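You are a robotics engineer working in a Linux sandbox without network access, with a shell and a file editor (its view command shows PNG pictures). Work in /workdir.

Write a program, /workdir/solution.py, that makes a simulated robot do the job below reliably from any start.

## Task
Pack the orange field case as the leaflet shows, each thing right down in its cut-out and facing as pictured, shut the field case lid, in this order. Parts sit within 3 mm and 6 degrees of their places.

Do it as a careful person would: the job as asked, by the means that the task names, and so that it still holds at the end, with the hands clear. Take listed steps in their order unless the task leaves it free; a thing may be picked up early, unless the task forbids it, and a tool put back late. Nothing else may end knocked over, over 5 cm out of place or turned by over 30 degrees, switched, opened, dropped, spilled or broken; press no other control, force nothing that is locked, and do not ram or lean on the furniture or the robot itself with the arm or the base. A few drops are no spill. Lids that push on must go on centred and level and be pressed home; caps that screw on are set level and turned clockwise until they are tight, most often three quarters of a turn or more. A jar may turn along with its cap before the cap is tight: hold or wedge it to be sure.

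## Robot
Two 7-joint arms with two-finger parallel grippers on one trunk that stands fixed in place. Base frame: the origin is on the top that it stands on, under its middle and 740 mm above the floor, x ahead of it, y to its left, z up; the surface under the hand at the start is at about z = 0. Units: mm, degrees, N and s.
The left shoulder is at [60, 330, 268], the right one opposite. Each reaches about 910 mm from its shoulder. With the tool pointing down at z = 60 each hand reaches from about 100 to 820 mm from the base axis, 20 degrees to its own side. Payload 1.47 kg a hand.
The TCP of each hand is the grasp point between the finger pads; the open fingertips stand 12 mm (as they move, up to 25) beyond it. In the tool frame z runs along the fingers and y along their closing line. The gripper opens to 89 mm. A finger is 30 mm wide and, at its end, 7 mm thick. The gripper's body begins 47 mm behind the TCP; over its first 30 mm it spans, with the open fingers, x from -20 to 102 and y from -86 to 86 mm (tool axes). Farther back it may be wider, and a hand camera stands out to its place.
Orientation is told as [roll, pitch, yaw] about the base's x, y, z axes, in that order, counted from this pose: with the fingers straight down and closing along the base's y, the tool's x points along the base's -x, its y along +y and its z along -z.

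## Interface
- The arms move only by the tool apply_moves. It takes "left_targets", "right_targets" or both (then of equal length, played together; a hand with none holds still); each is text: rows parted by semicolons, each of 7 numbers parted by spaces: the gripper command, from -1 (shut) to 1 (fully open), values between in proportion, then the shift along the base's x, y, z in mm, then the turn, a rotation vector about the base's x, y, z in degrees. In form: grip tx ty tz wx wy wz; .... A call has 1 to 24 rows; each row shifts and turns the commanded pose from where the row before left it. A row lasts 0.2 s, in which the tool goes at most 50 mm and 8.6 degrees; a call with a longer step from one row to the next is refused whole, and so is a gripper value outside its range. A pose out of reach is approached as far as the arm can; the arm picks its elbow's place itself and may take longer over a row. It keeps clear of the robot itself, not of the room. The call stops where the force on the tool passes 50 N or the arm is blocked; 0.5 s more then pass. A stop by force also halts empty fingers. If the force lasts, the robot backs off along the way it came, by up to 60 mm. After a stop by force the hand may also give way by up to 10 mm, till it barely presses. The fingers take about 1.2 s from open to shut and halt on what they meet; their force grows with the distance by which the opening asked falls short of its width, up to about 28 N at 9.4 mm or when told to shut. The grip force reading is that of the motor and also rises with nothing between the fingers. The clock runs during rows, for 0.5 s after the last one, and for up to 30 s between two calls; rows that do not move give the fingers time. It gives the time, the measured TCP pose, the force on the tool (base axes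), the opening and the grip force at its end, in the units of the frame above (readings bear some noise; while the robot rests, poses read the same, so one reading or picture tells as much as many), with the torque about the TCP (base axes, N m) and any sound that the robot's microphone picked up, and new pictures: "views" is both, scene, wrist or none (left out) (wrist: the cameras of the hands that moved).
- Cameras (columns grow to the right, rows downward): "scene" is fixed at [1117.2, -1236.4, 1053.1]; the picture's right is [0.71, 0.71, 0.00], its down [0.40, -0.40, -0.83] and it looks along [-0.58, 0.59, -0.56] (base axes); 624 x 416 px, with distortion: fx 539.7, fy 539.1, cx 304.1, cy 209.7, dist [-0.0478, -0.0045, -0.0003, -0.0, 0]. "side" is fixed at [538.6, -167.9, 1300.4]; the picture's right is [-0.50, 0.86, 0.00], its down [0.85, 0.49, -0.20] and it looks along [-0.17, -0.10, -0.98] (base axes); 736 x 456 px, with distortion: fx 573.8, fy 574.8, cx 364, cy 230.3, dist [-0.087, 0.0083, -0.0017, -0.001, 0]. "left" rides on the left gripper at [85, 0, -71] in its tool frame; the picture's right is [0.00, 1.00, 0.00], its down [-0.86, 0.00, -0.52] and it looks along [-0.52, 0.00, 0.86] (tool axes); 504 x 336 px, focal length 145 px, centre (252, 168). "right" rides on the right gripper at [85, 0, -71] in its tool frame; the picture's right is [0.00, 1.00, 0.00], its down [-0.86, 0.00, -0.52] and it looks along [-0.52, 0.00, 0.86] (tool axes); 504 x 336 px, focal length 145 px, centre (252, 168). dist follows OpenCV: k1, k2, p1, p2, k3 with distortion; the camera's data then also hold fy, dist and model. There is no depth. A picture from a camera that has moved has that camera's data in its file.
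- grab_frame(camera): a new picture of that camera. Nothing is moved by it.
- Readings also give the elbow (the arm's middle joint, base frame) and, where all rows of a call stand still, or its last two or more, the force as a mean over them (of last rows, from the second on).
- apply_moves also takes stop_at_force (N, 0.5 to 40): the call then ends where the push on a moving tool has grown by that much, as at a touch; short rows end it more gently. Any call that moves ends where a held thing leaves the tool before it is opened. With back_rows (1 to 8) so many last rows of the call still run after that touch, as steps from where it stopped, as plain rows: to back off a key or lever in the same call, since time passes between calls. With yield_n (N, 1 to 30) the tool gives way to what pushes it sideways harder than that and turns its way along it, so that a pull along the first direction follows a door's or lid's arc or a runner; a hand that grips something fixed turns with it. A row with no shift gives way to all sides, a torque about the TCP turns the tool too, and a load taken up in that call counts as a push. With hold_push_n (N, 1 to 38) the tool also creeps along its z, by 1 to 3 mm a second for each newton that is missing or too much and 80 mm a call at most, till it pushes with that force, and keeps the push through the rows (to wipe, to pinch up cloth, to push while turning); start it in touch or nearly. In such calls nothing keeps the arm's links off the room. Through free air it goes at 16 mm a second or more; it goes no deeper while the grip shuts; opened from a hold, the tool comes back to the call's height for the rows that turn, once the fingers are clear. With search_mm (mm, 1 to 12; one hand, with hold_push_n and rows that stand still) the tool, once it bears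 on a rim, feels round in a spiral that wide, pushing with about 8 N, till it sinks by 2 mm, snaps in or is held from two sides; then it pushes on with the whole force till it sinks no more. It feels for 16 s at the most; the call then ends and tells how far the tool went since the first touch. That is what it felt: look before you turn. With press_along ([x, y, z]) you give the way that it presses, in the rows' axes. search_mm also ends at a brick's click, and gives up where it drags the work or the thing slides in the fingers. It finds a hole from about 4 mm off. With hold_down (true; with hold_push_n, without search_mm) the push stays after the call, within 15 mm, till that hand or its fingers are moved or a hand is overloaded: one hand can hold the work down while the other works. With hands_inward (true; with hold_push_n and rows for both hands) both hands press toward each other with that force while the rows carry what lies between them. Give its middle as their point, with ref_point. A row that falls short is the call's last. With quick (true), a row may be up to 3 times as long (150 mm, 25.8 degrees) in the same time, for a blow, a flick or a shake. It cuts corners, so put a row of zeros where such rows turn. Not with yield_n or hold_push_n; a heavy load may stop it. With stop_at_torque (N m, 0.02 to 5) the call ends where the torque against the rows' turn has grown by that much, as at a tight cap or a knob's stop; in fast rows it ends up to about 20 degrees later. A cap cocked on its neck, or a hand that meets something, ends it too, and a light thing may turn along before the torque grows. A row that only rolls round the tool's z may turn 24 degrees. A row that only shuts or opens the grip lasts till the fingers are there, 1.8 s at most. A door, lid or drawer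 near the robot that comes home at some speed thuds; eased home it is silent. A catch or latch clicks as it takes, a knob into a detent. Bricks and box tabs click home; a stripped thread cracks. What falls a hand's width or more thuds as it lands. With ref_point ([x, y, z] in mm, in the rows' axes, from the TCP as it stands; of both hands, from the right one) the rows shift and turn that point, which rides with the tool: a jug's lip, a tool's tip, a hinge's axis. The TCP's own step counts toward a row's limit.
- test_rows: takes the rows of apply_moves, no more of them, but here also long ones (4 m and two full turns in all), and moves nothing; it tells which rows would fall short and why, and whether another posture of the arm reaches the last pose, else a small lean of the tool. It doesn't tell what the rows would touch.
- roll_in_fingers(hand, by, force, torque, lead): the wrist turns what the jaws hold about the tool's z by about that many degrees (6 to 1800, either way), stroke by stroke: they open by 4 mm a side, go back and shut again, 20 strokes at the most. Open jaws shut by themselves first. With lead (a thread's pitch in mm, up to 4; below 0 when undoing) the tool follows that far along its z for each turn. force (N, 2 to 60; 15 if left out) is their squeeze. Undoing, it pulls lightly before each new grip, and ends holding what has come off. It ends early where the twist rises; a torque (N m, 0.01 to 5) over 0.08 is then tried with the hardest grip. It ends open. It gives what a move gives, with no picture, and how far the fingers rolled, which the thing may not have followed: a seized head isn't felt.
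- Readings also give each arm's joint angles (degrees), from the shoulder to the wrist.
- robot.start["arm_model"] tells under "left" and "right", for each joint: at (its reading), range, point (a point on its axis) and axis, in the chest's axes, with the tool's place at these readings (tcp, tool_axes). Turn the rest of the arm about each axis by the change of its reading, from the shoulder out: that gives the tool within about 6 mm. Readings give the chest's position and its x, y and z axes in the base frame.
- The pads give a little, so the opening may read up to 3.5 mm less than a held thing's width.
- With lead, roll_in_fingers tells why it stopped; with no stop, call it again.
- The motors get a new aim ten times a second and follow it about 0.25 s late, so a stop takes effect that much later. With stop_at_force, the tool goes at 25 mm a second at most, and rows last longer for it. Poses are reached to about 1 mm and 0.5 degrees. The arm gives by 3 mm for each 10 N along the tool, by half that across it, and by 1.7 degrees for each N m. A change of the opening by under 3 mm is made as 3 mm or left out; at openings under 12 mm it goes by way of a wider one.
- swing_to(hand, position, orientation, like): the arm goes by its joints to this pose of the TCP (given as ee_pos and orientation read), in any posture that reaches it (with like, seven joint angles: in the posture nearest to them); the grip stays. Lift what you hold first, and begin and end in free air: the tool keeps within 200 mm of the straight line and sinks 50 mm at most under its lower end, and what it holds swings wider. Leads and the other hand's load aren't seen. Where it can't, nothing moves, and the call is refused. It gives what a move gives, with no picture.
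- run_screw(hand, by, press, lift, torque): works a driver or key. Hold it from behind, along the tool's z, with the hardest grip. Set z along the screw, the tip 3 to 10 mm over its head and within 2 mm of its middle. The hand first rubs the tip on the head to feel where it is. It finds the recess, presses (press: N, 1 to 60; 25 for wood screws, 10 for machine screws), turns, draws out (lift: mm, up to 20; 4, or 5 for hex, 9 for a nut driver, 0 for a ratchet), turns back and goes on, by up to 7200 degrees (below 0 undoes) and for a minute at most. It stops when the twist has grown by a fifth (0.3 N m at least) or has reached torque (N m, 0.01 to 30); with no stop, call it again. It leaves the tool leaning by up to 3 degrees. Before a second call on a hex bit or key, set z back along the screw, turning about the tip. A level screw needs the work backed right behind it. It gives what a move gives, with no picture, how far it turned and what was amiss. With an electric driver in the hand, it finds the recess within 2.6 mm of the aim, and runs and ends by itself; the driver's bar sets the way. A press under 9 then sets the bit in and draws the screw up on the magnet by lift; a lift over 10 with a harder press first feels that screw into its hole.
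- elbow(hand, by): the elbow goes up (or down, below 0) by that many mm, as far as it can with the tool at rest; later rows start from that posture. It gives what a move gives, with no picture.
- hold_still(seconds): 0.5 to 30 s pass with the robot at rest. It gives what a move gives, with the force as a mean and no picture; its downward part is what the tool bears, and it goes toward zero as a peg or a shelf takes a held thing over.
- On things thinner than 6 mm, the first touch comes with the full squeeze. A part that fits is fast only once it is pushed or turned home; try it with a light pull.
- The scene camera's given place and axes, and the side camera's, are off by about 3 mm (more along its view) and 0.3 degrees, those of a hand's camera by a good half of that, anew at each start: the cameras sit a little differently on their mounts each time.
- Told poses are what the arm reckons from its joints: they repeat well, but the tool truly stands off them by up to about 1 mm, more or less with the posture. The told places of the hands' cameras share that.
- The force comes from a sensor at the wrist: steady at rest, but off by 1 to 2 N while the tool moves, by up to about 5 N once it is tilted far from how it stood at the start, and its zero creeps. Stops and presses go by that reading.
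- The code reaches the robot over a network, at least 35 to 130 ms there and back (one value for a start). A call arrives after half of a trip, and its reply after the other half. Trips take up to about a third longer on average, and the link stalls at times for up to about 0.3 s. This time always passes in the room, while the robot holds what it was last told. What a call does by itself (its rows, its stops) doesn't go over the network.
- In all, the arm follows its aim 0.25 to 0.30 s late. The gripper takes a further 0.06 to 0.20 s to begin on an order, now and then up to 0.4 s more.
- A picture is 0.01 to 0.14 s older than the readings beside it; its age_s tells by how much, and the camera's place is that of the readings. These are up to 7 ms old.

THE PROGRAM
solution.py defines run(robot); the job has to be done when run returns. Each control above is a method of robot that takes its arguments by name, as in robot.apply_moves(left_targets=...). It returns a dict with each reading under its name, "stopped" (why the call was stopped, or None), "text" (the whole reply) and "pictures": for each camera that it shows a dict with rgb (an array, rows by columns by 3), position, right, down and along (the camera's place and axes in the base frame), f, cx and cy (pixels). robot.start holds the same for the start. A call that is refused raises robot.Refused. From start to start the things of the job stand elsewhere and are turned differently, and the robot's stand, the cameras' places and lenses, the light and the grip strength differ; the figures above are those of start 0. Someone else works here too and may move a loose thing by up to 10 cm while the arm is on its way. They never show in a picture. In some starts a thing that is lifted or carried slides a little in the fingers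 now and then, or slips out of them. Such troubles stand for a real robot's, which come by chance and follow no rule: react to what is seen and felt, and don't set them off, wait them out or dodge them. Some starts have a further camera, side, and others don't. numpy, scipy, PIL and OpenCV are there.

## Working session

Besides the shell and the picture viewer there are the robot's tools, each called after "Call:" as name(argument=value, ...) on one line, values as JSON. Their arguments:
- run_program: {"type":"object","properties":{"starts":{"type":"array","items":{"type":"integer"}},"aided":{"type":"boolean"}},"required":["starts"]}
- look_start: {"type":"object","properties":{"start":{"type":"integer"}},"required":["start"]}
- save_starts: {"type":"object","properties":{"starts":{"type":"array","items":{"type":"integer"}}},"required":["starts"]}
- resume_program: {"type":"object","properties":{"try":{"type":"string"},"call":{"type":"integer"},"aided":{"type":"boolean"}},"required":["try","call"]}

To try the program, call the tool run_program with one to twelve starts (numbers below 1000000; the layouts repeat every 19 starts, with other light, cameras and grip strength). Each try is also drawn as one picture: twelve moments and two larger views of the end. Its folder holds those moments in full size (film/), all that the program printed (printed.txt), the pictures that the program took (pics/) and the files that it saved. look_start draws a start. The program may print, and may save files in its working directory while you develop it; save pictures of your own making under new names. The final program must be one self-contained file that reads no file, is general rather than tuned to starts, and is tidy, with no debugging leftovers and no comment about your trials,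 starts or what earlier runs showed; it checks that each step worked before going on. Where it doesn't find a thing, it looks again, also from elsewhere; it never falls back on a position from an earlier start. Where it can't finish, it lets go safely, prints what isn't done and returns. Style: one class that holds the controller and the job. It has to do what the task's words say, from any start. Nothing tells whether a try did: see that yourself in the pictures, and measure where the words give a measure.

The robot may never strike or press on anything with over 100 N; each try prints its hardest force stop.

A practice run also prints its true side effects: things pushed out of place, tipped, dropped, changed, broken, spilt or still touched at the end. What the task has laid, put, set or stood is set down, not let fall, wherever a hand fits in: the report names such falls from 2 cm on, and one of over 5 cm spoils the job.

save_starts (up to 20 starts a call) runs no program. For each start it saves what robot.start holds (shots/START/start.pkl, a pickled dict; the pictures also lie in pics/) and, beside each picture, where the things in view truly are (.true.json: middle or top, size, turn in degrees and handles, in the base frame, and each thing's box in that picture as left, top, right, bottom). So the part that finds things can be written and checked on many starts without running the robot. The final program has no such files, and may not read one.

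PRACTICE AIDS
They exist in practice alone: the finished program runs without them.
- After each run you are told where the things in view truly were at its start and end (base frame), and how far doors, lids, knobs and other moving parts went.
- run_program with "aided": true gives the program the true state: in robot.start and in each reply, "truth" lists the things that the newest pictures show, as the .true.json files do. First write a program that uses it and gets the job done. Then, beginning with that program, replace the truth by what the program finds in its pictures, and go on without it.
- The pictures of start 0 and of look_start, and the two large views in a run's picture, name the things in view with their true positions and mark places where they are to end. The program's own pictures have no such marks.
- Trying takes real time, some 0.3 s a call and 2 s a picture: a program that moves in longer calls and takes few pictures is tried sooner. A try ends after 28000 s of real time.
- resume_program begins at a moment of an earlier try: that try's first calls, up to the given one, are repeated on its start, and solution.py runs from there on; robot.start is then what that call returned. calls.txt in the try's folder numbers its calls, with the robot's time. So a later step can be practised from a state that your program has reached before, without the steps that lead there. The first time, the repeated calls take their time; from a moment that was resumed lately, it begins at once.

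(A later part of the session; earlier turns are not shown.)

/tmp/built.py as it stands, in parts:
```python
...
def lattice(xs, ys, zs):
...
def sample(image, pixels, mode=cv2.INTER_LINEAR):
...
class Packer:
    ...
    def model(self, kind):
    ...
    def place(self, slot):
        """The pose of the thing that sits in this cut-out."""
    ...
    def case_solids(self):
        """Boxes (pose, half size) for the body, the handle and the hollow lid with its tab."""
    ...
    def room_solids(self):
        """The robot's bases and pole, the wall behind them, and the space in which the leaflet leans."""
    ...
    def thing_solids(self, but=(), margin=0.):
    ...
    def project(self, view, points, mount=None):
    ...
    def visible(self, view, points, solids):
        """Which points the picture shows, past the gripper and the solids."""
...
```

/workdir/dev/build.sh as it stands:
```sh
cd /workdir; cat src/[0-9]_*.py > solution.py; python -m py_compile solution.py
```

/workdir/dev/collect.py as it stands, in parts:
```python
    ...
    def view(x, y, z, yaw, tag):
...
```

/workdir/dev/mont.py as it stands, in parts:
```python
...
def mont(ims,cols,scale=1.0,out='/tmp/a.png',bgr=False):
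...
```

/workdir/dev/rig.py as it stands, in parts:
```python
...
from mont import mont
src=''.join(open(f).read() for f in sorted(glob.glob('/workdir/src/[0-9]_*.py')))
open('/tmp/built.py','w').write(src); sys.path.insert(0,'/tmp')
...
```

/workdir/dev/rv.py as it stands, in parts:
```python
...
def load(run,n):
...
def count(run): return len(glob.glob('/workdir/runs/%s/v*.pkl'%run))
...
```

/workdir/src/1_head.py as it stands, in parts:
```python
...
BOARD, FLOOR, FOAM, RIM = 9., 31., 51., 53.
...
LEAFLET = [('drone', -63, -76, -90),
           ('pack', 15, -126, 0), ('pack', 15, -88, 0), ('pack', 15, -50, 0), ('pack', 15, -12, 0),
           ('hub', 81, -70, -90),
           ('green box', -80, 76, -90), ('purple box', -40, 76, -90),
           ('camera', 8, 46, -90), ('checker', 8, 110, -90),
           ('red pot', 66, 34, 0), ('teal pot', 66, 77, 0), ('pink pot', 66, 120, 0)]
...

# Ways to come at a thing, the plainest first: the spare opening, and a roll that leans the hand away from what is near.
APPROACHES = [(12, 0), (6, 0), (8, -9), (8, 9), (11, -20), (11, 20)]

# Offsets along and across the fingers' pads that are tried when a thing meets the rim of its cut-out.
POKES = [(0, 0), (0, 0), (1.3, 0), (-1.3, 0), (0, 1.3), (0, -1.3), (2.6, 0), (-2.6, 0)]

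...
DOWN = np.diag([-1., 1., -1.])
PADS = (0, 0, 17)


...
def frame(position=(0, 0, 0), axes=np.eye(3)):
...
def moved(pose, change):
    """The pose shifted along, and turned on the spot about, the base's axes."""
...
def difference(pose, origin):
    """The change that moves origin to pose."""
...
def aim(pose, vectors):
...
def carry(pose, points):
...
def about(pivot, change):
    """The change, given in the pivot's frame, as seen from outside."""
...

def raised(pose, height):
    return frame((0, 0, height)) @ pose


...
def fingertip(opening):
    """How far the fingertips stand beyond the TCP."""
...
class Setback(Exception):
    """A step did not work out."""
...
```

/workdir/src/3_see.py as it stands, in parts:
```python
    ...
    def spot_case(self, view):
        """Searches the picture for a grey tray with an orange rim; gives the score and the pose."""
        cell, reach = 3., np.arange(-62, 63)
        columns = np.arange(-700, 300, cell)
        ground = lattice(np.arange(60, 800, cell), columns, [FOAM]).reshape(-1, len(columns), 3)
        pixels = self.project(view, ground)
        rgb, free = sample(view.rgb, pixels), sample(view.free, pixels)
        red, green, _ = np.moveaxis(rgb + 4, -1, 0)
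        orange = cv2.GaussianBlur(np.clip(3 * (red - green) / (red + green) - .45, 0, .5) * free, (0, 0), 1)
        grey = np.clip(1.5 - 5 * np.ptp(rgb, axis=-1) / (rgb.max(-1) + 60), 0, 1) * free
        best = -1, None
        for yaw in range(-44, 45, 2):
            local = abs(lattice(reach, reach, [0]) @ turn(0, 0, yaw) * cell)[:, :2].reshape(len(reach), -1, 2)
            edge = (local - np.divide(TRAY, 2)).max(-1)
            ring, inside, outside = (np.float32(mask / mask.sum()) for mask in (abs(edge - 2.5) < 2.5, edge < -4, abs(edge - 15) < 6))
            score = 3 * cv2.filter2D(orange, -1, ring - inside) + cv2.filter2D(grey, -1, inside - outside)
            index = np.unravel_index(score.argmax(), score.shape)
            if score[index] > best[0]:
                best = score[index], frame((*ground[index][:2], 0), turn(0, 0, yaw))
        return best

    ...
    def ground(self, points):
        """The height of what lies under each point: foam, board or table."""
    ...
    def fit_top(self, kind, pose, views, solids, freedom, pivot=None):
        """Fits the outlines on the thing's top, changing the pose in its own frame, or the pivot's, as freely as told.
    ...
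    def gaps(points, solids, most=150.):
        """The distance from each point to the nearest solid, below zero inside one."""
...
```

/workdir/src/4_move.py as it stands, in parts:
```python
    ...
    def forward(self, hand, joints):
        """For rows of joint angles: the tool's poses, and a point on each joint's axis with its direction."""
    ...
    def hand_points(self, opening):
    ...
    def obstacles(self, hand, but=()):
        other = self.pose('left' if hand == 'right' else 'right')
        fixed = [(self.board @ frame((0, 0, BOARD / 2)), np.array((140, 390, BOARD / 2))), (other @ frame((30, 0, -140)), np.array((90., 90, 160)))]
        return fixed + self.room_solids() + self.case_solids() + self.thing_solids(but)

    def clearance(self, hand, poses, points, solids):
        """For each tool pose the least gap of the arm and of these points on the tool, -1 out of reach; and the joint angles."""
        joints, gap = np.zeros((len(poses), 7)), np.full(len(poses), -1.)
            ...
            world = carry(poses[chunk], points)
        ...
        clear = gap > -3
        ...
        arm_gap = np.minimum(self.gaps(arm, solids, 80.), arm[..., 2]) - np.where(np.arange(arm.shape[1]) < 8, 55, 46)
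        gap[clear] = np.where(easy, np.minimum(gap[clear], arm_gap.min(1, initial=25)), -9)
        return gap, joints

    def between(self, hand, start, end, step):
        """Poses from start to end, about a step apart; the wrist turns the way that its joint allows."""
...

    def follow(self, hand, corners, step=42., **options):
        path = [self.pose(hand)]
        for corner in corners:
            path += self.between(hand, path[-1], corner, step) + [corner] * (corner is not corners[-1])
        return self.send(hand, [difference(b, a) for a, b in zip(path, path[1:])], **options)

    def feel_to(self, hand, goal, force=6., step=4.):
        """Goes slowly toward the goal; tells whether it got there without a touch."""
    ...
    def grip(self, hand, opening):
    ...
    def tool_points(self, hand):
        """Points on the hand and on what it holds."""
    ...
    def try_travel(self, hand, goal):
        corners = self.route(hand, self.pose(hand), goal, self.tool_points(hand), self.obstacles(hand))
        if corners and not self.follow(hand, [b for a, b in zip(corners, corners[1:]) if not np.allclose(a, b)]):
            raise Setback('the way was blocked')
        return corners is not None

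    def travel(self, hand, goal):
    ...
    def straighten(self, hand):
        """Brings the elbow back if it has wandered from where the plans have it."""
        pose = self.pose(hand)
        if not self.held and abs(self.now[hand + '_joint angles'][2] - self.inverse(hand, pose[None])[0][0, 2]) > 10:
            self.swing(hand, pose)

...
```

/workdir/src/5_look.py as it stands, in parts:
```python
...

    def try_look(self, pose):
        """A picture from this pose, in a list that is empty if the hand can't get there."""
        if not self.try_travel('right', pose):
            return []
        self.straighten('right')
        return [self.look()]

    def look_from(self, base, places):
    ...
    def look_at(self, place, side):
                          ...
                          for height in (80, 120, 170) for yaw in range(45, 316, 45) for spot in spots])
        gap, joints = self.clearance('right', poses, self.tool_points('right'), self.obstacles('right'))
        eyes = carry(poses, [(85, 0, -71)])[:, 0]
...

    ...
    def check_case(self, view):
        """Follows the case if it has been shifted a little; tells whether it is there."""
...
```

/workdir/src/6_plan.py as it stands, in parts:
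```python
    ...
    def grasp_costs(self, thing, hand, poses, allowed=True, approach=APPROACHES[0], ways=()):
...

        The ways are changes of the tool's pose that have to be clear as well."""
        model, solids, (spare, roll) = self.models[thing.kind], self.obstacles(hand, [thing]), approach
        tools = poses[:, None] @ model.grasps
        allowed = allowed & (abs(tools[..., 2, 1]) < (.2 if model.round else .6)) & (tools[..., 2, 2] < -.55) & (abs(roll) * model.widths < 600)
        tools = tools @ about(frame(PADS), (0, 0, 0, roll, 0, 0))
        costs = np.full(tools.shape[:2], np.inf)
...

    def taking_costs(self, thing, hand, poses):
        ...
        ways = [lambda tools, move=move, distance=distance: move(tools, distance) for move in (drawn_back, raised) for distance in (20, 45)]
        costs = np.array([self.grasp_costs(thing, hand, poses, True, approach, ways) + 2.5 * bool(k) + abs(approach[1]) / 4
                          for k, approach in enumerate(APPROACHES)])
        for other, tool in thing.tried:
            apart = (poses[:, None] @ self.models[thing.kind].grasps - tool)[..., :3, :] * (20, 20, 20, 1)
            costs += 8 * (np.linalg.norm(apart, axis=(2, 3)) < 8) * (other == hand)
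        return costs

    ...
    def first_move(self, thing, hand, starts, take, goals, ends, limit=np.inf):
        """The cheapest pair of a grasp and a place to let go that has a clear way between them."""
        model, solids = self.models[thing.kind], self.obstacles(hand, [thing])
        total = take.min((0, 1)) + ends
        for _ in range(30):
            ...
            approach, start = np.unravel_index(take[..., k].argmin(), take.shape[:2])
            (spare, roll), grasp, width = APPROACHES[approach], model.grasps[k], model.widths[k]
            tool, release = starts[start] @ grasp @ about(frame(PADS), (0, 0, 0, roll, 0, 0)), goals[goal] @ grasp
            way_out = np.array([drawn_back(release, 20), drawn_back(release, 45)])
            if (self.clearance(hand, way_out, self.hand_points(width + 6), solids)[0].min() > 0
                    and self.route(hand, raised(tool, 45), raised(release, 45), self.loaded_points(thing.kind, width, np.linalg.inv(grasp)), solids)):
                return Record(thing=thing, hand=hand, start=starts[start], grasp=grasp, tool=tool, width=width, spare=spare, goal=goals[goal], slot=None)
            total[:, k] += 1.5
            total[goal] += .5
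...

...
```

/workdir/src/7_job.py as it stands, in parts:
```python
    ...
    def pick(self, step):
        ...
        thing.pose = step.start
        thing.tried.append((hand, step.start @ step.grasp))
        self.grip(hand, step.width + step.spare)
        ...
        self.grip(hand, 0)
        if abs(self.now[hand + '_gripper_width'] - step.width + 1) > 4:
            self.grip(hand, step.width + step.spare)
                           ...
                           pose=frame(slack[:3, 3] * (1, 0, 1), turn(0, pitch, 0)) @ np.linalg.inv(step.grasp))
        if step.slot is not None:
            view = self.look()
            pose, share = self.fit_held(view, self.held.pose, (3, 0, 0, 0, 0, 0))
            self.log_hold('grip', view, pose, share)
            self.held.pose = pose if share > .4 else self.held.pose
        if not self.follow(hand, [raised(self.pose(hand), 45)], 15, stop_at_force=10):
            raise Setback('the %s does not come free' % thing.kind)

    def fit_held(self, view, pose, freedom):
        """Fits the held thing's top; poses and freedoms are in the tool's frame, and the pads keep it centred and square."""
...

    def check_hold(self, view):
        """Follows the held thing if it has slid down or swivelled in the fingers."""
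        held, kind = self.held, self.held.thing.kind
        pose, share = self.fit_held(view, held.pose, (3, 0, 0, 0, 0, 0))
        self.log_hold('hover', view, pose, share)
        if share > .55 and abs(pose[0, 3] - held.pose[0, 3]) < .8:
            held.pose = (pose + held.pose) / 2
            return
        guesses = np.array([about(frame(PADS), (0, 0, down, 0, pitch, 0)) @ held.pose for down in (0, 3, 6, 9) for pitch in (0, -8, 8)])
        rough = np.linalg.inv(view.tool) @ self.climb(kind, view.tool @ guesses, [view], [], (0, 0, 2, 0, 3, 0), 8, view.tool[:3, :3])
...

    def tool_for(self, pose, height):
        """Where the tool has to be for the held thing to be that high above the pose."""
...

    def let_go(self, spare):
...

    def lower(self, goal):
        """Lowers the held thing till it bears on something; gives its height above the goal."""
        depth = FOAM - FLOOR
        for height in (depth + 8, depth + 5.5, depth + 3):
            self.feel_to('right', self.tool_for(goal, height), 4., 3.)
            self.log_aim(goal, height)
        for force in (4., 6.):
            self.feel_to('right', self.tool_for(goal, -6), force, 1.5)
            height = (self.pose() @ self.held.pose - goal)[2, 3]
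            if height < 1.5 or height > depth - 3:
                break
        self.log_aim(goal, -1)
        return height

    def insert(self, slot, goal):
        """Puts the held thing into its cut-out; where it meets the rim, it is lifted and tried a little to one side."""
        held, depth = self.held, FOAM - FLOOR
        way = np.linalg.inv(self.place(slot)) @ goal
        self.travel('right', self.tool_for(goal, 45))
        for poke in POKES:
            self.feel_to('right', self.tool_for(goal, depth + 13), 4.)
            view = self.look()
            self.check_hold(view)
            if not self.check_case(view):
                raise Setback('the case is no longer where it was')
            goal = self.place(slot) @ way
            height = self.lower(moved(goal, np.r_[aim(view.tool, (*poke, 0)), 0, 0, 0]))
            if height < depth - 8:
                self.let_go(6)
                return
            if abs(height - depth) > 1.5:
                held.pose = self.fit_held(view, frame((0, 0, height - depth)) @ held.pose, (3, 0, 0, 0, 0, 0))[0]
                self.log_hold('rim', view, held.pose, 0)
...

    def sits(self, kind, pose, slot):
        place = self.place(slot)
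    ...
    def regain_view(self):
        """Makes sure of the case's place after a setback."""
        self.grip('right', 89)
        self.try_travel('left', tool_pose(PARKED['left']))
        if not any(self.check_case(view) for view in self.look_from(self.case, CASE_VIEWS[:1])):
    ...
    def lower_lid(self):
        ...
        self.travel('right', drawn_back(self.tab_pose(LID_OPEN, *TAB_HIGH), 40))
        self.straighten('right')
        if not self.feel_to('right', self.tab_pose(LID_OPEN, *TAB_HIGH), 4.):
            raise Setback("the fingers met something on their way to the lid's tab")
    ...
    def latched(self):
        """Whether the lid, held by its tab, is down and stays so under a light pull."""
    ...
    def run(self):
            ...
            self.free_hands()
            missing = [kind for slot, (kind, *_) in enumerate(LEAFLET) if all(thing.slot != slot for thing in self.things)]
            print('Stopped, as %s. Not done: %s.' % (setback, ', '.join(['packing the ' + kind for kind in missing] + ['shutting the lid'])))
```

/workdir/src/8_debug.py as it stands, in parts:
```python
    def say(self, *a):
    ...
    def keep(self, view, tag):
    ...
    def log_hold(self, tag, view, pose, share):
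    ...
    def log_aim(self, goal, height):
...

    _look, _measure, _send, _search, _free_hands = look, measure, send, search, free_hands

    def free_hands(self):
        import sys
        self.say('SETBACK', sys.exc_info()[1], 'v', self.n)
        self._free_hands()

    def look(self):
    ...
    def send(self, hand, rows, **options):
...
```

View /tmp/a.png

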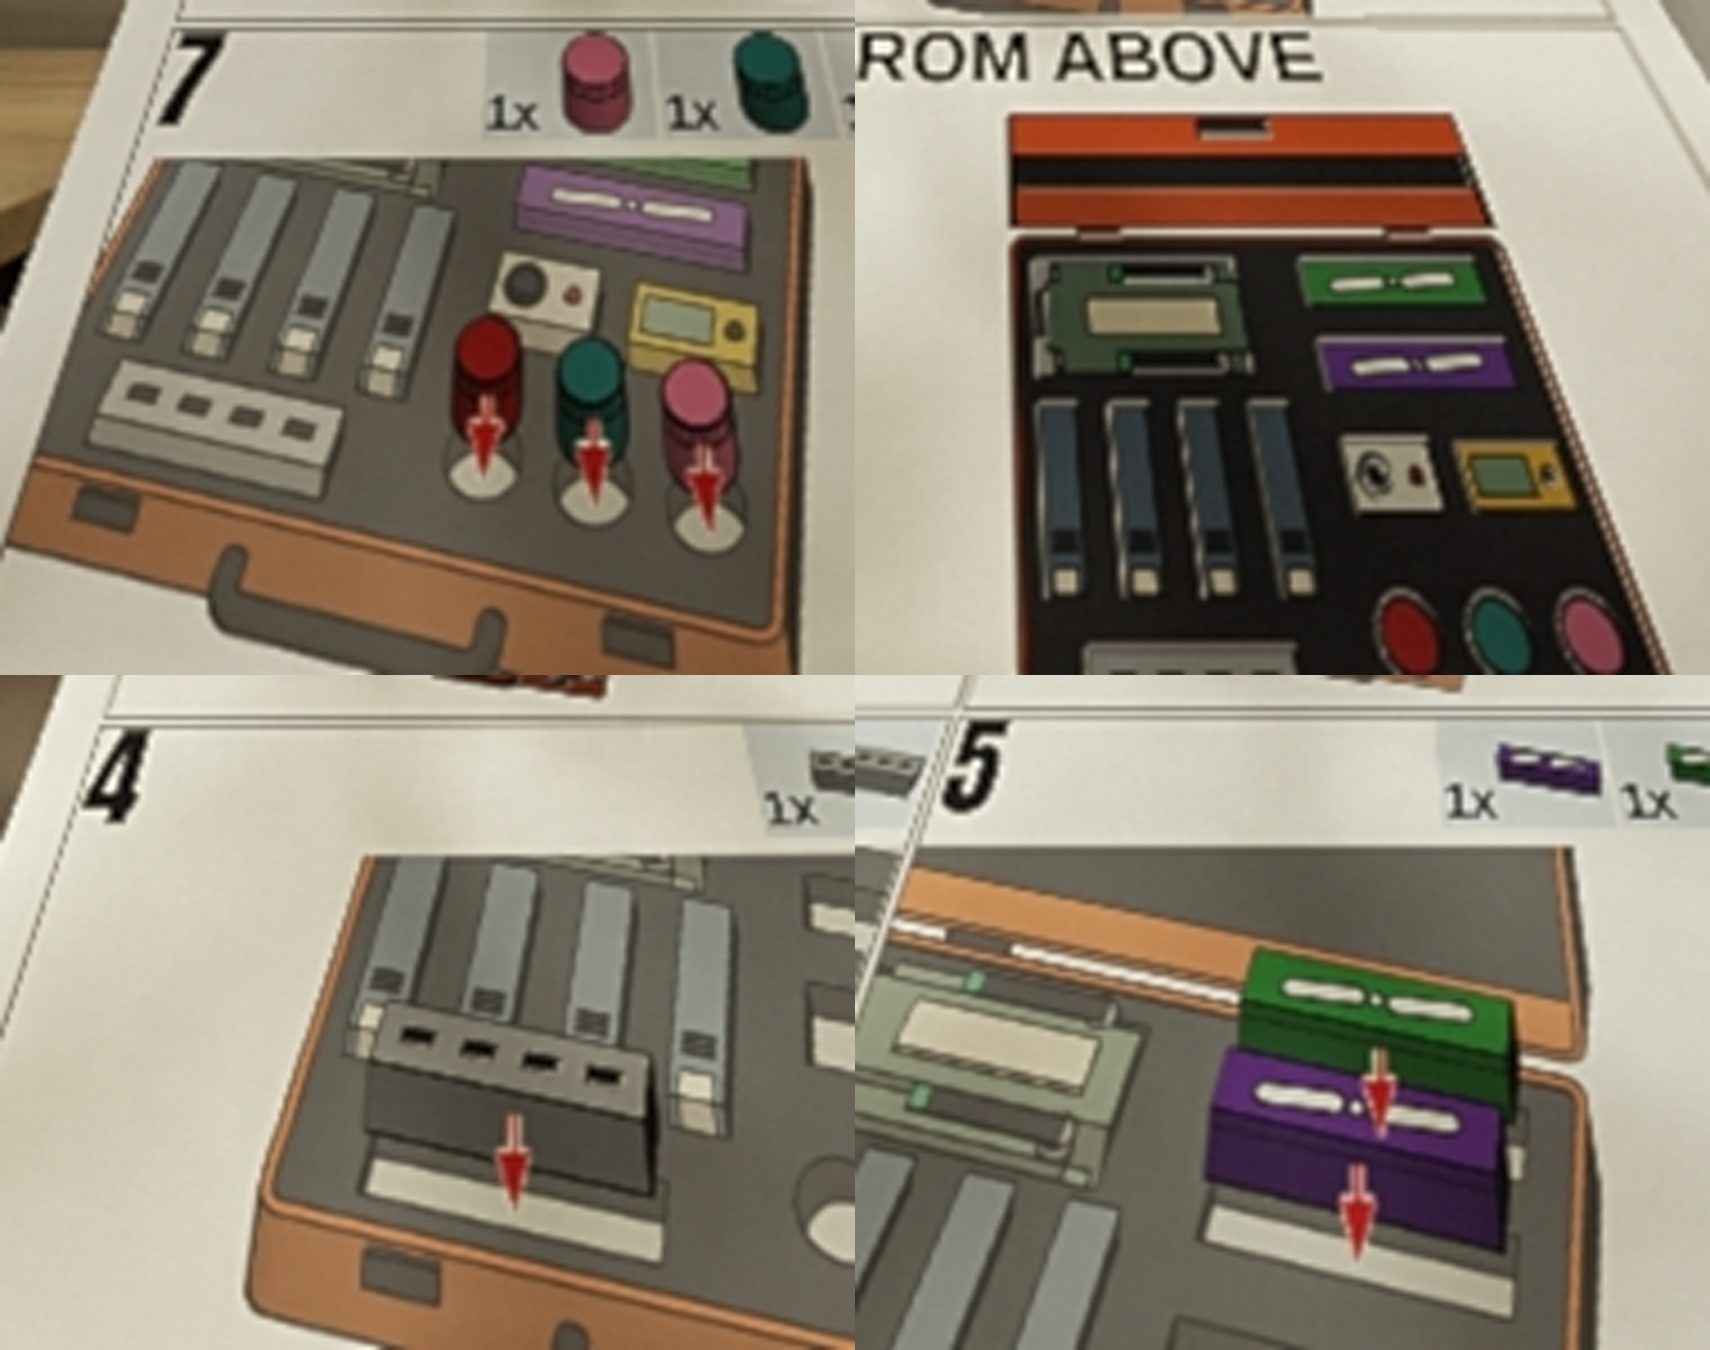

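```bash
cd /workdir/dev; export OMP_NUM_THREADS=1 OPENBLAS_NUM_THREADS=1; cat > tl.py <<'E'
from rv import *
ims=[]
for k in (1,2,3,5,7,13,17):
    run='016_start%d'%k; best=None
    for n in range(2,min(count(run),45)):
        s,v=load(run,n)
        if s.board is None: continue
        P=s.board[:3,3]+(-205,-235,50)
        cam=v.camera; loc=(P-cam[:3,3])@cam[:3,:3]
        if loc[2]<20: continue
        px=s.project(v,P)
        if not s.visible(v,P+lattice([0],[-40,0,40],[-25,25]),s.case_solids()).all(): continue
        sc=np.linalg.norm(loc)
        if best is None or sc<best[0]: best=sc,n
    s,v=load(run,best[1]); P=s.board[:3,3]+(-205,-235,50)
    # rectify on the leaflet plane
    up=np.array([-np.sin(np.radians(35)),0,np.cos(np.radians(35))]); a=np.linspace(-90,60,400); b=np.linspace(-70,70,400)
    G=P+a[None,:,None]*np.array([-.122,.993,0])-b[:,None,None]*up
    ims.append(sample(v.rgb,s.project(v,G),cv2.INTER_CUBIC)); print(k,best)
mont(ims,4)
E
python tl.py
```

```text
1 (np.float64(309.34535263646944), 9)
2 (np.float64(170.3528350205506), 24)
3 (np.float64(170.96053264380683), 15)
5 (np.float64(173.63540529165675), 15)
7 (np.float64(175.8068297900724), 15)
13 (np.float64(176.2060814644463), 15)
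17 (np.float64(178.34124653055164), 15)
```

View /tmp/a.png

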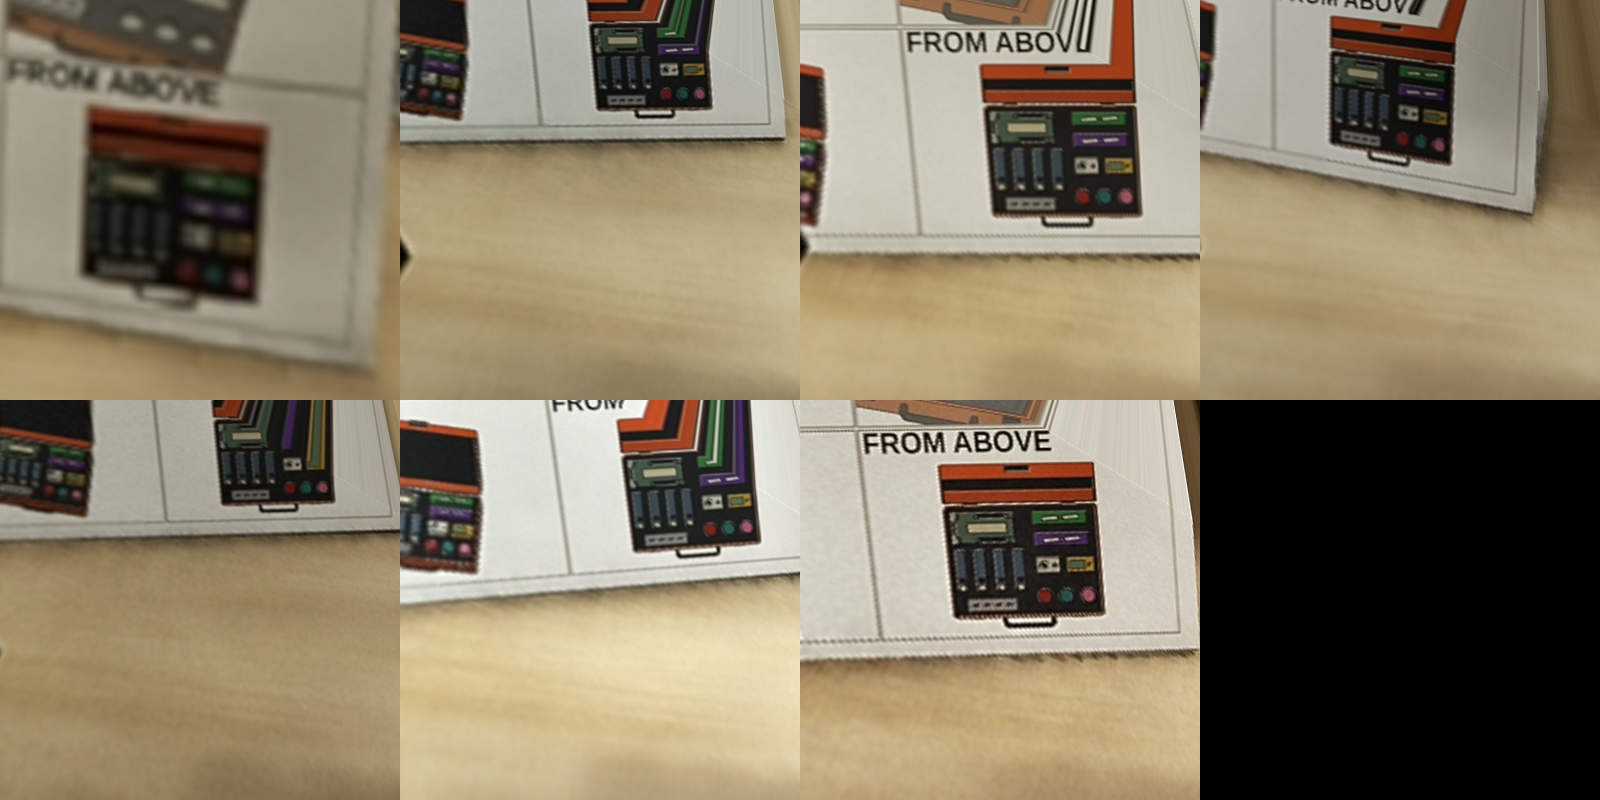

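```bash
cd /workdir; cp -r src /tmp/src_016; python - <<'E'
import re
def sub(f,a,b,n=1):
    p='/workdir/src/'+f; s=open(p).read(); assert s.count(a)>=1,(f,a); assert n==0 or s.count(a)==n,(f,a,s.count(a)); open(p,'w').write(s.replace(a,b))
sub('1_head.py','''# Ways to come at a thing, the plainest first: the spare opening, and a roll that leans the hand away from what is near.
APPROACHES = [(12, 0), (6, 0), (8, -9), (8, 9), (11, -20), (11, 20)]''',
'''# Ways to come at a thing, the plainest first: the spare opening, and a change in the tool's frame that leans the hand
# away from what is near and keeps the finger on that side shallow and close to the thing.
APPROACHES = [(12, np.zeros(6)), (6, np.zeros(6))] + [
    (spare, np.array((0, side * shift, -lift, side * roll, 0, 0)))
    for spare, shift, lift, roll in ((8, 1.3, 3.4, 12), (12, 2.5, 1.5, 24)) for side in (-1, 1)]''')
sub('1_head.py','POKES = [(0, 0), (0, 0), (1.3, 0), (-1.3, 0), (0, 1.3), (0, -1.3), (2.6, 0), (-2.6, 0)]',
 'POKES = [(0, 0), (.8, .8), (-.8, -.8), (.8, -.8), (-.8, .8), (2, 0), (-2, 0), (0, 1.8), (0, -1.8)]')
sub('1_head.py','PADS = (0, 0, 17)\n','')
sub('1_head.py','''def raised(pose, height):''','''def at_pads(change):
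    """A change of the tool's pose, made about the middle of the pads' hold."""
    return about(frame((0, 0, 17)), change)


def raised(pose, height):''')
# spot_case
sub('3_see.py','''            score = 3 * cv2.filter2D(orange, -1, ring - inside) + cv2.filter2D(grey, -1, inside - outside)
''','''            score = sum(cv2.filter2D(image, -1, kernel, borderType=cv2.BORDER_CONSTANT)
                        for image, kernel in ((3 * orange, ring - inside), (grey, inside - outside)))
            score[ground[..., 0] < 200] = 0
''')
# obstacles
sub('4_move.py','''        return fixed + self.room_solids() + self.case_solids() + self.thing_solids(but)''',
'''        rims = [(self.case @ frame((x, y, RIM - 2)), np.array(half)) for x, y, half in
                ((0, -148, (105., 2, 2)), (0, 148, (105., 2, 2)), (103, 0, (2., 150, 2)))]
        return fixed + rims + self.room_solids() + self.case_solids() + self.thing_solids(but)''')
sub('4_move.py','''        gap[clear] = np.where(easy, np.minimum(gap[clear], arm_gap.min(1, initial=25)), -9)''',
'''        upper_arm = np.linspace(links[:, 1], links[:, 3], 13, axis=1)[:, 2:]
        arm_gap = np.c_[arm_gap, 3 * (self.gaps(upper_arm, self.case_solids()[2:], 60.) - 47)]
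        gap[clear] = np.where(easy, np.minimum(gap[clear], arm_gap.min(1, initial=25)), -9)''')
sub('4_move.py','''    def follow(self, hand, corners, step=42., **options):
        path = [self.pose(hand)]
        for corner in corners:
            path += self.between(hand, path[-1], corner, step) + [corner] * (corner is not corners[-1])
        return self.send(hand, [difference(b, a) for a, b in zip(path, path[1:])], **options)
''','''    def path(self, hand, corners, step):
        """Poses from where the tool is through the corners, with a pause at each."""
        path = [self.pose(hand)]
        for corner in corners:
            path += self.between(hand, path[-1], corner, step) + [corner] * (corner is not corners[-1])
        return path[1:]

    def play(self, hand, path, **options):
        return self.send(hand, [difference(b, a) for a, b in zip([self.pose(hand)] + path, path)], **options)

    def follow(self, hand, corners, step=42., **options):
        return self.play(hand, self.path(hand, corners, step), **options)
''')
sub('4_move.py','''        if corners and not self.follow(hand, [b for a, b in zip(corners, corners[1:]) if not np.allclose(a, b)]):
            raise Setback('the way was blocked')
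        return corners is not None
''','''        if corners is None:
            return False
        path = self.path(hand, [b for a, b in zip(corners, corners[1:]) if not np.allclose(a, b)], 38.)
        for first in range(0, len(path), 8):
            if not self.play(hand, path[first:first + 8]):
                raise Setback('the way was blocked')
            self.straighten(hand)
        return True
''')
sub('4_move.py','''        if not self.held and abs(self.now''','''        if abs(self.now''')
sub('5_look.py','''        if not self.try_travel('right', pose):
            return []
        self.straighten('right')
        return [self.look()]
''','''        room = self.clearance('right', pose[None], self.hand_points(89), self.obstacles('right'))[0][0]
        return [self.look_wide()] if room > 3 and self.try_travel('right', pose) else []
''')
sub('5_look.py','''    def try_look(self, pose):''','''    def look_wide(self):
        """A picture with the fingers out of the way."""
        if self.opening['right'] < 89:
            self.grip('right', 89)
        return self.look()

    def try_look(self, pose):''')
sub('5_look.py',"self.clearance('right', poses, self.tool_points('right'), self.obstacles('right'))","self.clearance('right', poses, self.hand_points(89), self.obstacles('right'))")
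sub('5_look.py',"            view = self.look()\n            score","            view = self.look_wide()\n            score")
# plan
sub('6_plan.py','''        model, solids, (spare, roll) = self.models[thing.kind], self.obstacles(hand, [thing]), approach''','''        model, solids, (spare, lean) = self.models[thing.kind], self.obstacles(hand, [thing]), approach''')
sub('6_plan.py','''(abs(roll) * model.widths < 600)
        tools = tools @ about(frame(PADS), (0, 0, 0, roll, 0, 0))''','''(abs(lean[3]) * model.widths < 700)
        tools = tools @ at_pads(lean)''')
sub('6_plan.py','''+ 2.5 * bool(k) + abs(approach[1]) / 4''','''+ 2.5 * bool(k) + abs(approach[1][3]) / 6''')
sub('6_plan.py','''            apart = (poses[:, None] @ self.models[thing.kind].grasps - tool)[..., :3, :] * (20, 20, 20, 1)
            costs += 8 * (np.linalg.norm(apart, axis=(2, 3)) < 8) * (other == hand)''',
'''            tools = np.array([poses[:, None] @ self.models[thing.kind].grasps @ at_pads(lean) for _, lean in APPROACHES])
            costs += 8 * (np.linalg.norm((tools - tool)[..., :3, :] * (20, 20, 20, 1), axis=(3, 4)) < 6) * (other == hand)''')
sub('6_plan.py','''            (spare, roll), grasp, width = APPROACHES[approach], model.grasps[k], model.widths[k]
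            tool, release = starts[start] @ grasp @ about(frame(PADS), (0, 0, 0, roll, 0, 0)), goals[goal] @ grasp
''','''            (spare, lean), width = APPROACHES[approach], model.widths[k]
            grasp = model.grasps[k] @ at_pads(lean * (0, 0, 1, .5, 0, 0))
            tool, release = starts[start] @ model.grasps[k] @ at_pads(lean), goals[goal] @ grasp
''')
sub('6_plan.py','''                return Record(thing=thing, hand=hand, start=starts[start], grasp=grasp, tool=tool, width=width, spare=spare, goal=goals[goal], slot=None)''',
'''                return Record(thing=thing, hand=hand, start=starts[start], grasp=grasp, tool=tool, width=width, spare=spare,
                              roll=lean[3], goal=goals[goal], slot=None)''')
sub('6_plan.py','''        """The cheapest pair of a grasp and a place to let go that has a clear way between them."""''',
'''        """The cheapest pair of a grasp and a place to let go that has a clear way between them.

        A thing taken with a leaning hand may or may not turn with the pads, so half of the lean is reckoned with."""''')
# job
sub('7_job.py',"thing.tried.append((hand, step.start @ step.grasp))","thing.tried.append((hand, tool))")
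sub('7_job.py',"if abs(self.now[hand + '_gripper_width'] - step.width + 1) > 4:","if not -5 < self.now[hand + '_gripper_width'] - step.width < 3 + abs(step.roll) / 4:")
s=open('/workdir/src/7_job.py').read()
a=s.index("        if step.slot is not None:\n            view = self.look()"); b=s.index("        if not self.follow(hand, [raised(self.pose(hand), 45)]")
s=s[:a]+"        if step.slot is not None:\n            self.check_hold(self.look())\n"+s[b:]
a=s.index("    def fit_held("); b=s.index("    def tool_for(")
s=s[:a]+'''    def check_hold(self, view):
        """Measures where along the pads the held thing is; they keep it centred and square."""
        held = self.held
        pose, share = self.fit_top(held.thing.kind, view.tool @ held.pose, [view], [], (3, 0, 0, 0, 0, 0), view.tool)
        self.log_hold('grip', view, np.linalg.inv(view.tool) @ pose, share)
        if share > .4:
            held.pose = (held.pose + np.linalg.inv(view.tool) @ pose) / 2

'''+s[b:]
a=s.index("    def lower(self"); b=s.index("    def sits(")
s=s[:a]+'''    def lower(self, goal):
        """Lowers the held thing till it bears on something; tells whether that is the cut-out's floor.

        A thing that has slid down in the fingers meets both the rim and the floor early."""
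        depth = FOAM - FLOOR
        for height, step in ((depth + 8, 3.), (depth + 5.5, 3.), (depth + 3, 3.), (-6, 1.5)):
            if not self.feel_to('right', self.tool_for(goal, height), 4.5, step):
                break
            self.log_aim(goal, height)
        if 1.5 < self.height_over(goal) < depth - 3:
            self.log_aim(goal, -1)
            self.feel_to('right', self.tool_for(goal, -6), 6., 1.5)
        self.log_aim(goal, -1)
        return self.height_over(goal) < depth - 6

    def height_over(self, goal):
        return (self.pose() @ self.held.pose - goal)[2, 3]

    def insert(self, slot, goal):
        """Puts the held thing into its cut-out; where it meets the rim, it is lifted and tried a little to one side."""
        way = np.linalg.inv(self.place(slot)) @ goal
        self.travel('right', self.tool_for(goal, 48))
        for poke in POKES:
            self.feel_to('right', self.tool_for(goal, 35), 4.5)
            if not self.check_case(self.look()):
                raise Setback('the case is no longer where it was')
            goal = self.place(slot) @ way
            if self.lower(moved(goal, np.r_[aim(self.pose(), (*poke, 0)), 0, 0, 0])):
                return self.let_go(6)
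        raise Setback('the %s does not go into its cut-out' % self.held.thing.kind)

'''+s[b:]
s=s.replace("        self.grip('right', 89)\n        self.try_travel('left'","        self.try_travel('left'").replace("                self.grip('right', 89)\n","").replace("            self.grip('right', 89)\n","")
s=s.replace("        self.straighten('right')\n","")
s=s.replace("""            missing = [kind for slot, (kind, *_) in enumerate(LEAFLET) if all(thing.slot != slot for thing in self.things)]
            print('Stopped, as %s. Not done: %s.' % (setback, ', '.join(['packing the ' + kind for kind in missing] + ['shutting the lid'])))""",
"""            missing = ', '.join(thing.kind for thing in self.things if thing.slot is None) or 'nothing'
            print('Stopped, as %s. The lid is not latched. Not packed: %s.' % (setback, missing))""")
open('/workdir/src/7_job.py','w').write(s)
sub('8_debug.py',"import sys\n        view = self._look(); f = sys._getframe(1); self.keep(view, (f.f_back if f.f_code.co_name == 'try_look' else f).f_code.co_name); return view",
"import sys\n        view = self._look(); f = sys._getframe(1)\n        while f.f_code.co_name in ('try_look', 'look_wide'): f = f.f_back\n        self.keep(view, f.f_code.co_name); return view")
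sub('8_debug.py',"    _look, _measure","""    _swing = swing

    def swing(self, hand, goal):
        j = np.array(self.now[hand + '_joint angles']); self._swing(hand, goal)
        d = np.array(self.now[hand + '_joint angles']) - j
        P = self.forward(hand, j + np.linspace(0, 1, 9)[:, None] * d)[0][:, :3, 3]
        if self.held or abs(d[2]) > 20: self.say('  swing', 'held' if self.held else '', d.round(), abs(P - np.linspace(P[0], P[-1], 9)).max(0).round())

    _look, _measure""")
sub('8_debug.py',"        self.say('SETBACK', sys.exc_info()[1], 'v', self.n)","        self.say('SETBACK', sys.exc_info()[1], 'v', self.n, (self.pose() - self.board)[:3, 3], self.now['right_gripper_width'], self.now['right_ft_force'])")
E
grep -n "PADS\|89)" src/*.py; cd dev; export OMP_NUM_THREADS=1 OPENBLAS_NUM_THREADS=1; cat > t12.py <<'E'
from rv import *
import os
for run in sorted(os.listdir('/workdir/runs')):
    if not os.path.exists('/workdir/runs/%s/v001.pkl'%run): continue
    for n in ((1,2,3) if run=='016_start12' else (1,)):
        try: s,v=load(run,n)
        except Exception as e: print(run,e); continue
        sc,case=s.spot_case(v); print(run,n,round(sc,2),case[:2,3],np.degrees(np.arctan2(case[1,0],case[0,0])))
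for w,kind in ((22,'green box'),(28,'red pot'),(19,'pack'),(55,'drone')):
    m=s.models[kind]; k=np.flatnonzero(m.inserting&(m.widths==w))[0]
    for spare,lean in APPROACHES[1::2]:
        T=np.linalg.inv(m.grasps[k]@at_pads(lean)); tip=fingertip(w+spare); h=(w+spare)/2
        C=carry(T,lattice([0],[-w/2,w/2],[m.half[2]])); C=C[np.argsort(C[:,1])]
        tips=carry(np.linalg.inv(T),np.array([[0,-h,tip],[0,h,tip]]))
        print(kind,lean[3],'inner margin',round(C[0,1]+h,1),'depth',round(tip-C[0,2],1),'outer tip margin',round(abs(tips[1,1])-w/2,1),'outer depth',round(m.half[2]-tips[1,2],1))
E
python t12.py; cat p6.py
```

```text
src/4_move.py:143:        self.opening[hand] = min(opening, 89)
src/5_look.py:11:            self.grip('right', 89)
src/5_look.py:16:        room = self.clearance('right', pose[None], self.hand_points(89), self.obstacles('right'))[0][0]
src/5_look.py:27:        gap, joints = self.clearance('right', poses, self.hand_points(89), self.obstacles('right'))
011_start1 'case'
011_start5 'case'
012_start117 'case'
012_start137 'case'
012_start177 'case'
012_start197 'case'
012_start217 'case'
012_start237 'case'
012_start57 'case'
012_start97 'case'
013_start257 'case'
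013_start277 'case'
013_start297 'case'
013_start317 'case'
013_start337 'case'
013_start357 'case'
013_start377 'case'
013_start397 'case'
013_start417 'case'
014_start2 1 1.13 [ 420. -256.] 0.0
014_start3 1 1.17 [ 411. -241.] 0.0
016_start1 1 1.42 [ 417. -250.] 0.0
016_start12 1 1.13 [ 309. -247.] -4.0
016_start12 2 1.17 [ 300. -259.] 0.0
016_start12 3 1.06 [ 312. -247.] 0.0
016_start13 1 1.27 [ 405. -247.] 0.0
016_start17 1 1.3 [ 363. -250.] 0.0
016_start2 1 1.16 [ 411. -256.] 0.0
016_start3 1 1.18 [ 411. -241.] 0.0
016_start5 1 1.21 [ 324. -247.] 0.0
016_start7 1 1.34 [ 414. -250.] 0.0
green box 0.0 inner margin 3.0 depth 13.8 outer tip margin 3.0 outer depth 13.8
green box 12.0 inner margin 2.4 depth 7.7 outer tip margin 3.4 outer depth 13.3
green box 24.0 inner margin 2.8 depth 6.1 outer tip margin 4.0 outer depth 18.2
red pot 0.0 inner margin 3.0 depth 14.6 outer tip margin 3.0 outer depth 14.6
red pot 12.0 inner margin 2.2 depth 7.8 outer tip margin 3.4 outer depth 14.7
red pot 24.0 inner margin 2.6 depth 5.4 outer tip margin 4.0 outer depth 20.2
pack 0.0 inner margin 3.0 depth 11.9 outer tip margin 3.0 outer depth 11.9
pack 12.0 inner margin 2.8 depth 6.2 outer tip margin 3.4 outer depth 11.1
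pack 24.0 inner margin 3.5 depth 5.0 outer tip margin 4.1 outer depth 15.8
drone 0.0 inner margin 3.0 depth 13.8 outer tip margin 3.0 outer depth 13.8
drone 12.0 inner margin 1.9 depth 3.9 outer tip margin 3.9 outer depth 16.5
drone 24.0 inner margin 2.6 depth -2.0 outer tip margin 4.7 outer depth 24.4
from rig import *
from multiprocessing import Pool
cv2.setNumThreads(1)
def job(k):
    s=Packer(types.SimpleNamespace(start=START)); s.case,s.mount=CAL[k]; s.board=s.case.copy(); o=[]
    s.now['left_ee_pos']=PARKED['left']; s.now['left_orientation']=(0,0,180); s.now['right_ee_pos']=PARKED['right']; s.now['right_orientation']=(0,0,180)
    s.things=[Record(kind=a,pose=b,slot=None,tried=[]) for a,b in pickle.load(open('/tmp/things%d.pkl'%k,'rb'))]
    for th in s.things:
        f=s.levelled(th.kind,th.pose)
        if f is not None: th.pose=f
    t0=time.time()
    for slot,(kind,*_) in enumerate(LEAFLET):
        th=min((t for t in s.loose() if t.kind==kind),key=lambda t:np.linalg.norm(t.pose[:3,3]-s.place(slot)[:3,3])); seq=[]
        for n in range(6):
            st=s.plan(th,slot)
            if not st: seq.append('NONE'); break
            a=lambda P:'%d/%d/%d'%tuple(tool_angles(P).round())
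            seq.append('%s%d+%d %s>%s%s'%(st.hand[0],st.width,st.spare,a(st.tool),a(st.goal@st.grasp),'' if st.slot is not None else '@%d,%d'%tuple((st.goal-s.board)[:2,3].round()))); th.pose=st.goal
            if st.slot is not None: break
        th.slot=slot; th.pose=s.place(slot)
        if len(seq)>1 or seq==['NONE']: o.append('   %s: %s'%(kind,'; '.join(seq)))
    return '%d cx%d %.0fs\n'%(k,s.case[0,3].round(-1),time.time()-t0)+''.join(x+'\n' for x in o)
if __name__=='__main__':
    with Pool(2) as p:
        for r in p.imap(job,eval(sys.argv[1])): print(r,end='')
```

```bash
cd /workdir/dev; export OMP_NUM_THREADS=1 OPENBLAS_NUM_THREADS=1; ls /tmp/things*.pkl | wc -l; time python p6.py "range(19)" 2>&1 | cut -c1-200
```

```text
19
0 cx320 9s
1 cx420 21s
   hub: r36+8 12/38/97>6/-52/90@-75,-330; r22+12 0/-52/180>0/38/45@-75,-330; r22+12 0/0/-135>0/0/90
   camera: r44+12 0/0/-115>0/0/-90@75,280; r44+12 0/-38/-90>0/52/135@75,280; r44+12 0/0/-45>0/0/-180
   red pot: r28+12 0/0/180>0/0/135@75,330; r28+12 0/-38/135>0/52/-45@75,330; r28+12 0/0/-120>0/0/-180
2 cx420 15s
   hub: r36+8 12/38/94>6/-52/135@26,-280; r22+12 0/52/45>0/-38/180@26,-280; r22+12 0/0/180>0/0/90
   teal pot: r28+12 0/-38/-180>0/52/-45@24,280; r28+12 0/0/-120>0/0/-90
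3 cx420 10s
   pink pot: r28+12 0/-38/87>0/52/-45@25,280; r28+12 0/0/-120>0/0/-90
4 cx370 8s
5 cx320 15s
   green box: r37+12 0/38/-176>0/-52/180@-24,-330; r22+12 0/-52/90>0/38/45@76,-330; r22+12 0/0/-135>0/0/-90
   red pot: r28+12 0/0/-180>0/0/-90@-76,280; r28+12 0/-38/-90>0/52/135@74,330; r28+12 0/0/-75>0/0/-180
6 cx420 11s
   pack: r19+12 0/-20/177>0/-20/90@-75,-230; r19+12 0/0/-90>0/0/-180
   red pot: r28+12 0/-38/86>0/52/-45@25,280; r28+12 0/0/-120>0/0/-180
7 cx420 12s
   green box: r22+8 12/0/179>6/0/180@24,-280; r22+12 0/0/180>0/0/-90
8 cx420 11s
   teal pot: r28+12 0/-38/94>0/52/-45@25,280; r28+12 0/0/-120>0/0/-90
   pink pot: r28+12 0/0/180>0/0/180@25,280; r28+12 0/-38/180>0/52/-45@25,280; r28+12 0/0/-120>0/0/-90
9 cx420 11s
   teal pot: r28+12 0/-38/89>0/52/-45@25,280; r28+12 0/0/-120>0/0/-90
10 cx420 12s
   red pot: r28+12 0/-20/-94>0/-20/-135@-75,280; r28+12 0/0/-120>0/0/-180
   teal pot: r28+12 0/0/180>0/0/-90@-75,280; r28+12 0/-38/-90>0/52/135@25,330; r28+12 0/0/-120>0/0/-90
11 cx420 12s
   teal pot: r28+12 0/0/175>0/0/-90@24,280; r28+12 0/-38/-90>0/52/-45@24,280; r28+12 0/0/-120>0/0/-90
12 cx320 17s
   pack: r19+12 0/-20/134>0/-20/90@75,-230; r19+12 0/0/-90>0/0/-180
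   pack: r19+12 0/0/179>0/0/-135@-75,-280; r19+12 0/0/-135>0/0/-180
13 cx420 19s
   pack: r19+12 0/0/163>0/0/45@25,-280; r19+12 0/0/-135>0/0/-180
   green box: r22+8 12/-20/174>6/-20/180@25,-280; r22+12 0/0/180>0/0/-90
14 cx320 12s
   teal pot: r28+12 0/-38/86>0/52/135@75,230; r28+12 0/0/-120>0/0/-90
15 cx420 14s
   teal pot: r28+12 0/0/178>0/0/180@25,230; r28+12 0/-38/180>0/52/135@25,230; r28+12 0/0/-120>0/0/-90
16 cx420 17s
   camera: r44+12 0/0/176>0/0/-90@-75,280; r44+12 0/-38/-90>0/52/-45@-75,280; r28+12 0/0/-135>0/0/-90
17 cx370 27s
   green box: r22+12 0/-20/-94>0/-20/180@74,-280; r22+12 0/0/180>0/0/-90
   camera: r44+12 0/-20/-162>0/-20/-90@-74,280; r44+12 0/-38/-90>0/52/-45@77,330; r44+12 0/0/135>0/0/180
   pink pot: r28+12 0/0/179>0/0/180@26,280; r28+12 0/-38/180>0/52/135@26,280; r28+12 0/0/-120>0/0/-90
18 cx420 16s
   red pot: r28+8 -12/52/-85>-6/-38/-90@-76,280; r28+12 0/0/-120>0/0/-180
real	2m22.808s
user	4m34.905s
sys	0m0.428s
```

```bash
cd /workdir; sh dev/build.sh
```

```text
(no output)
```

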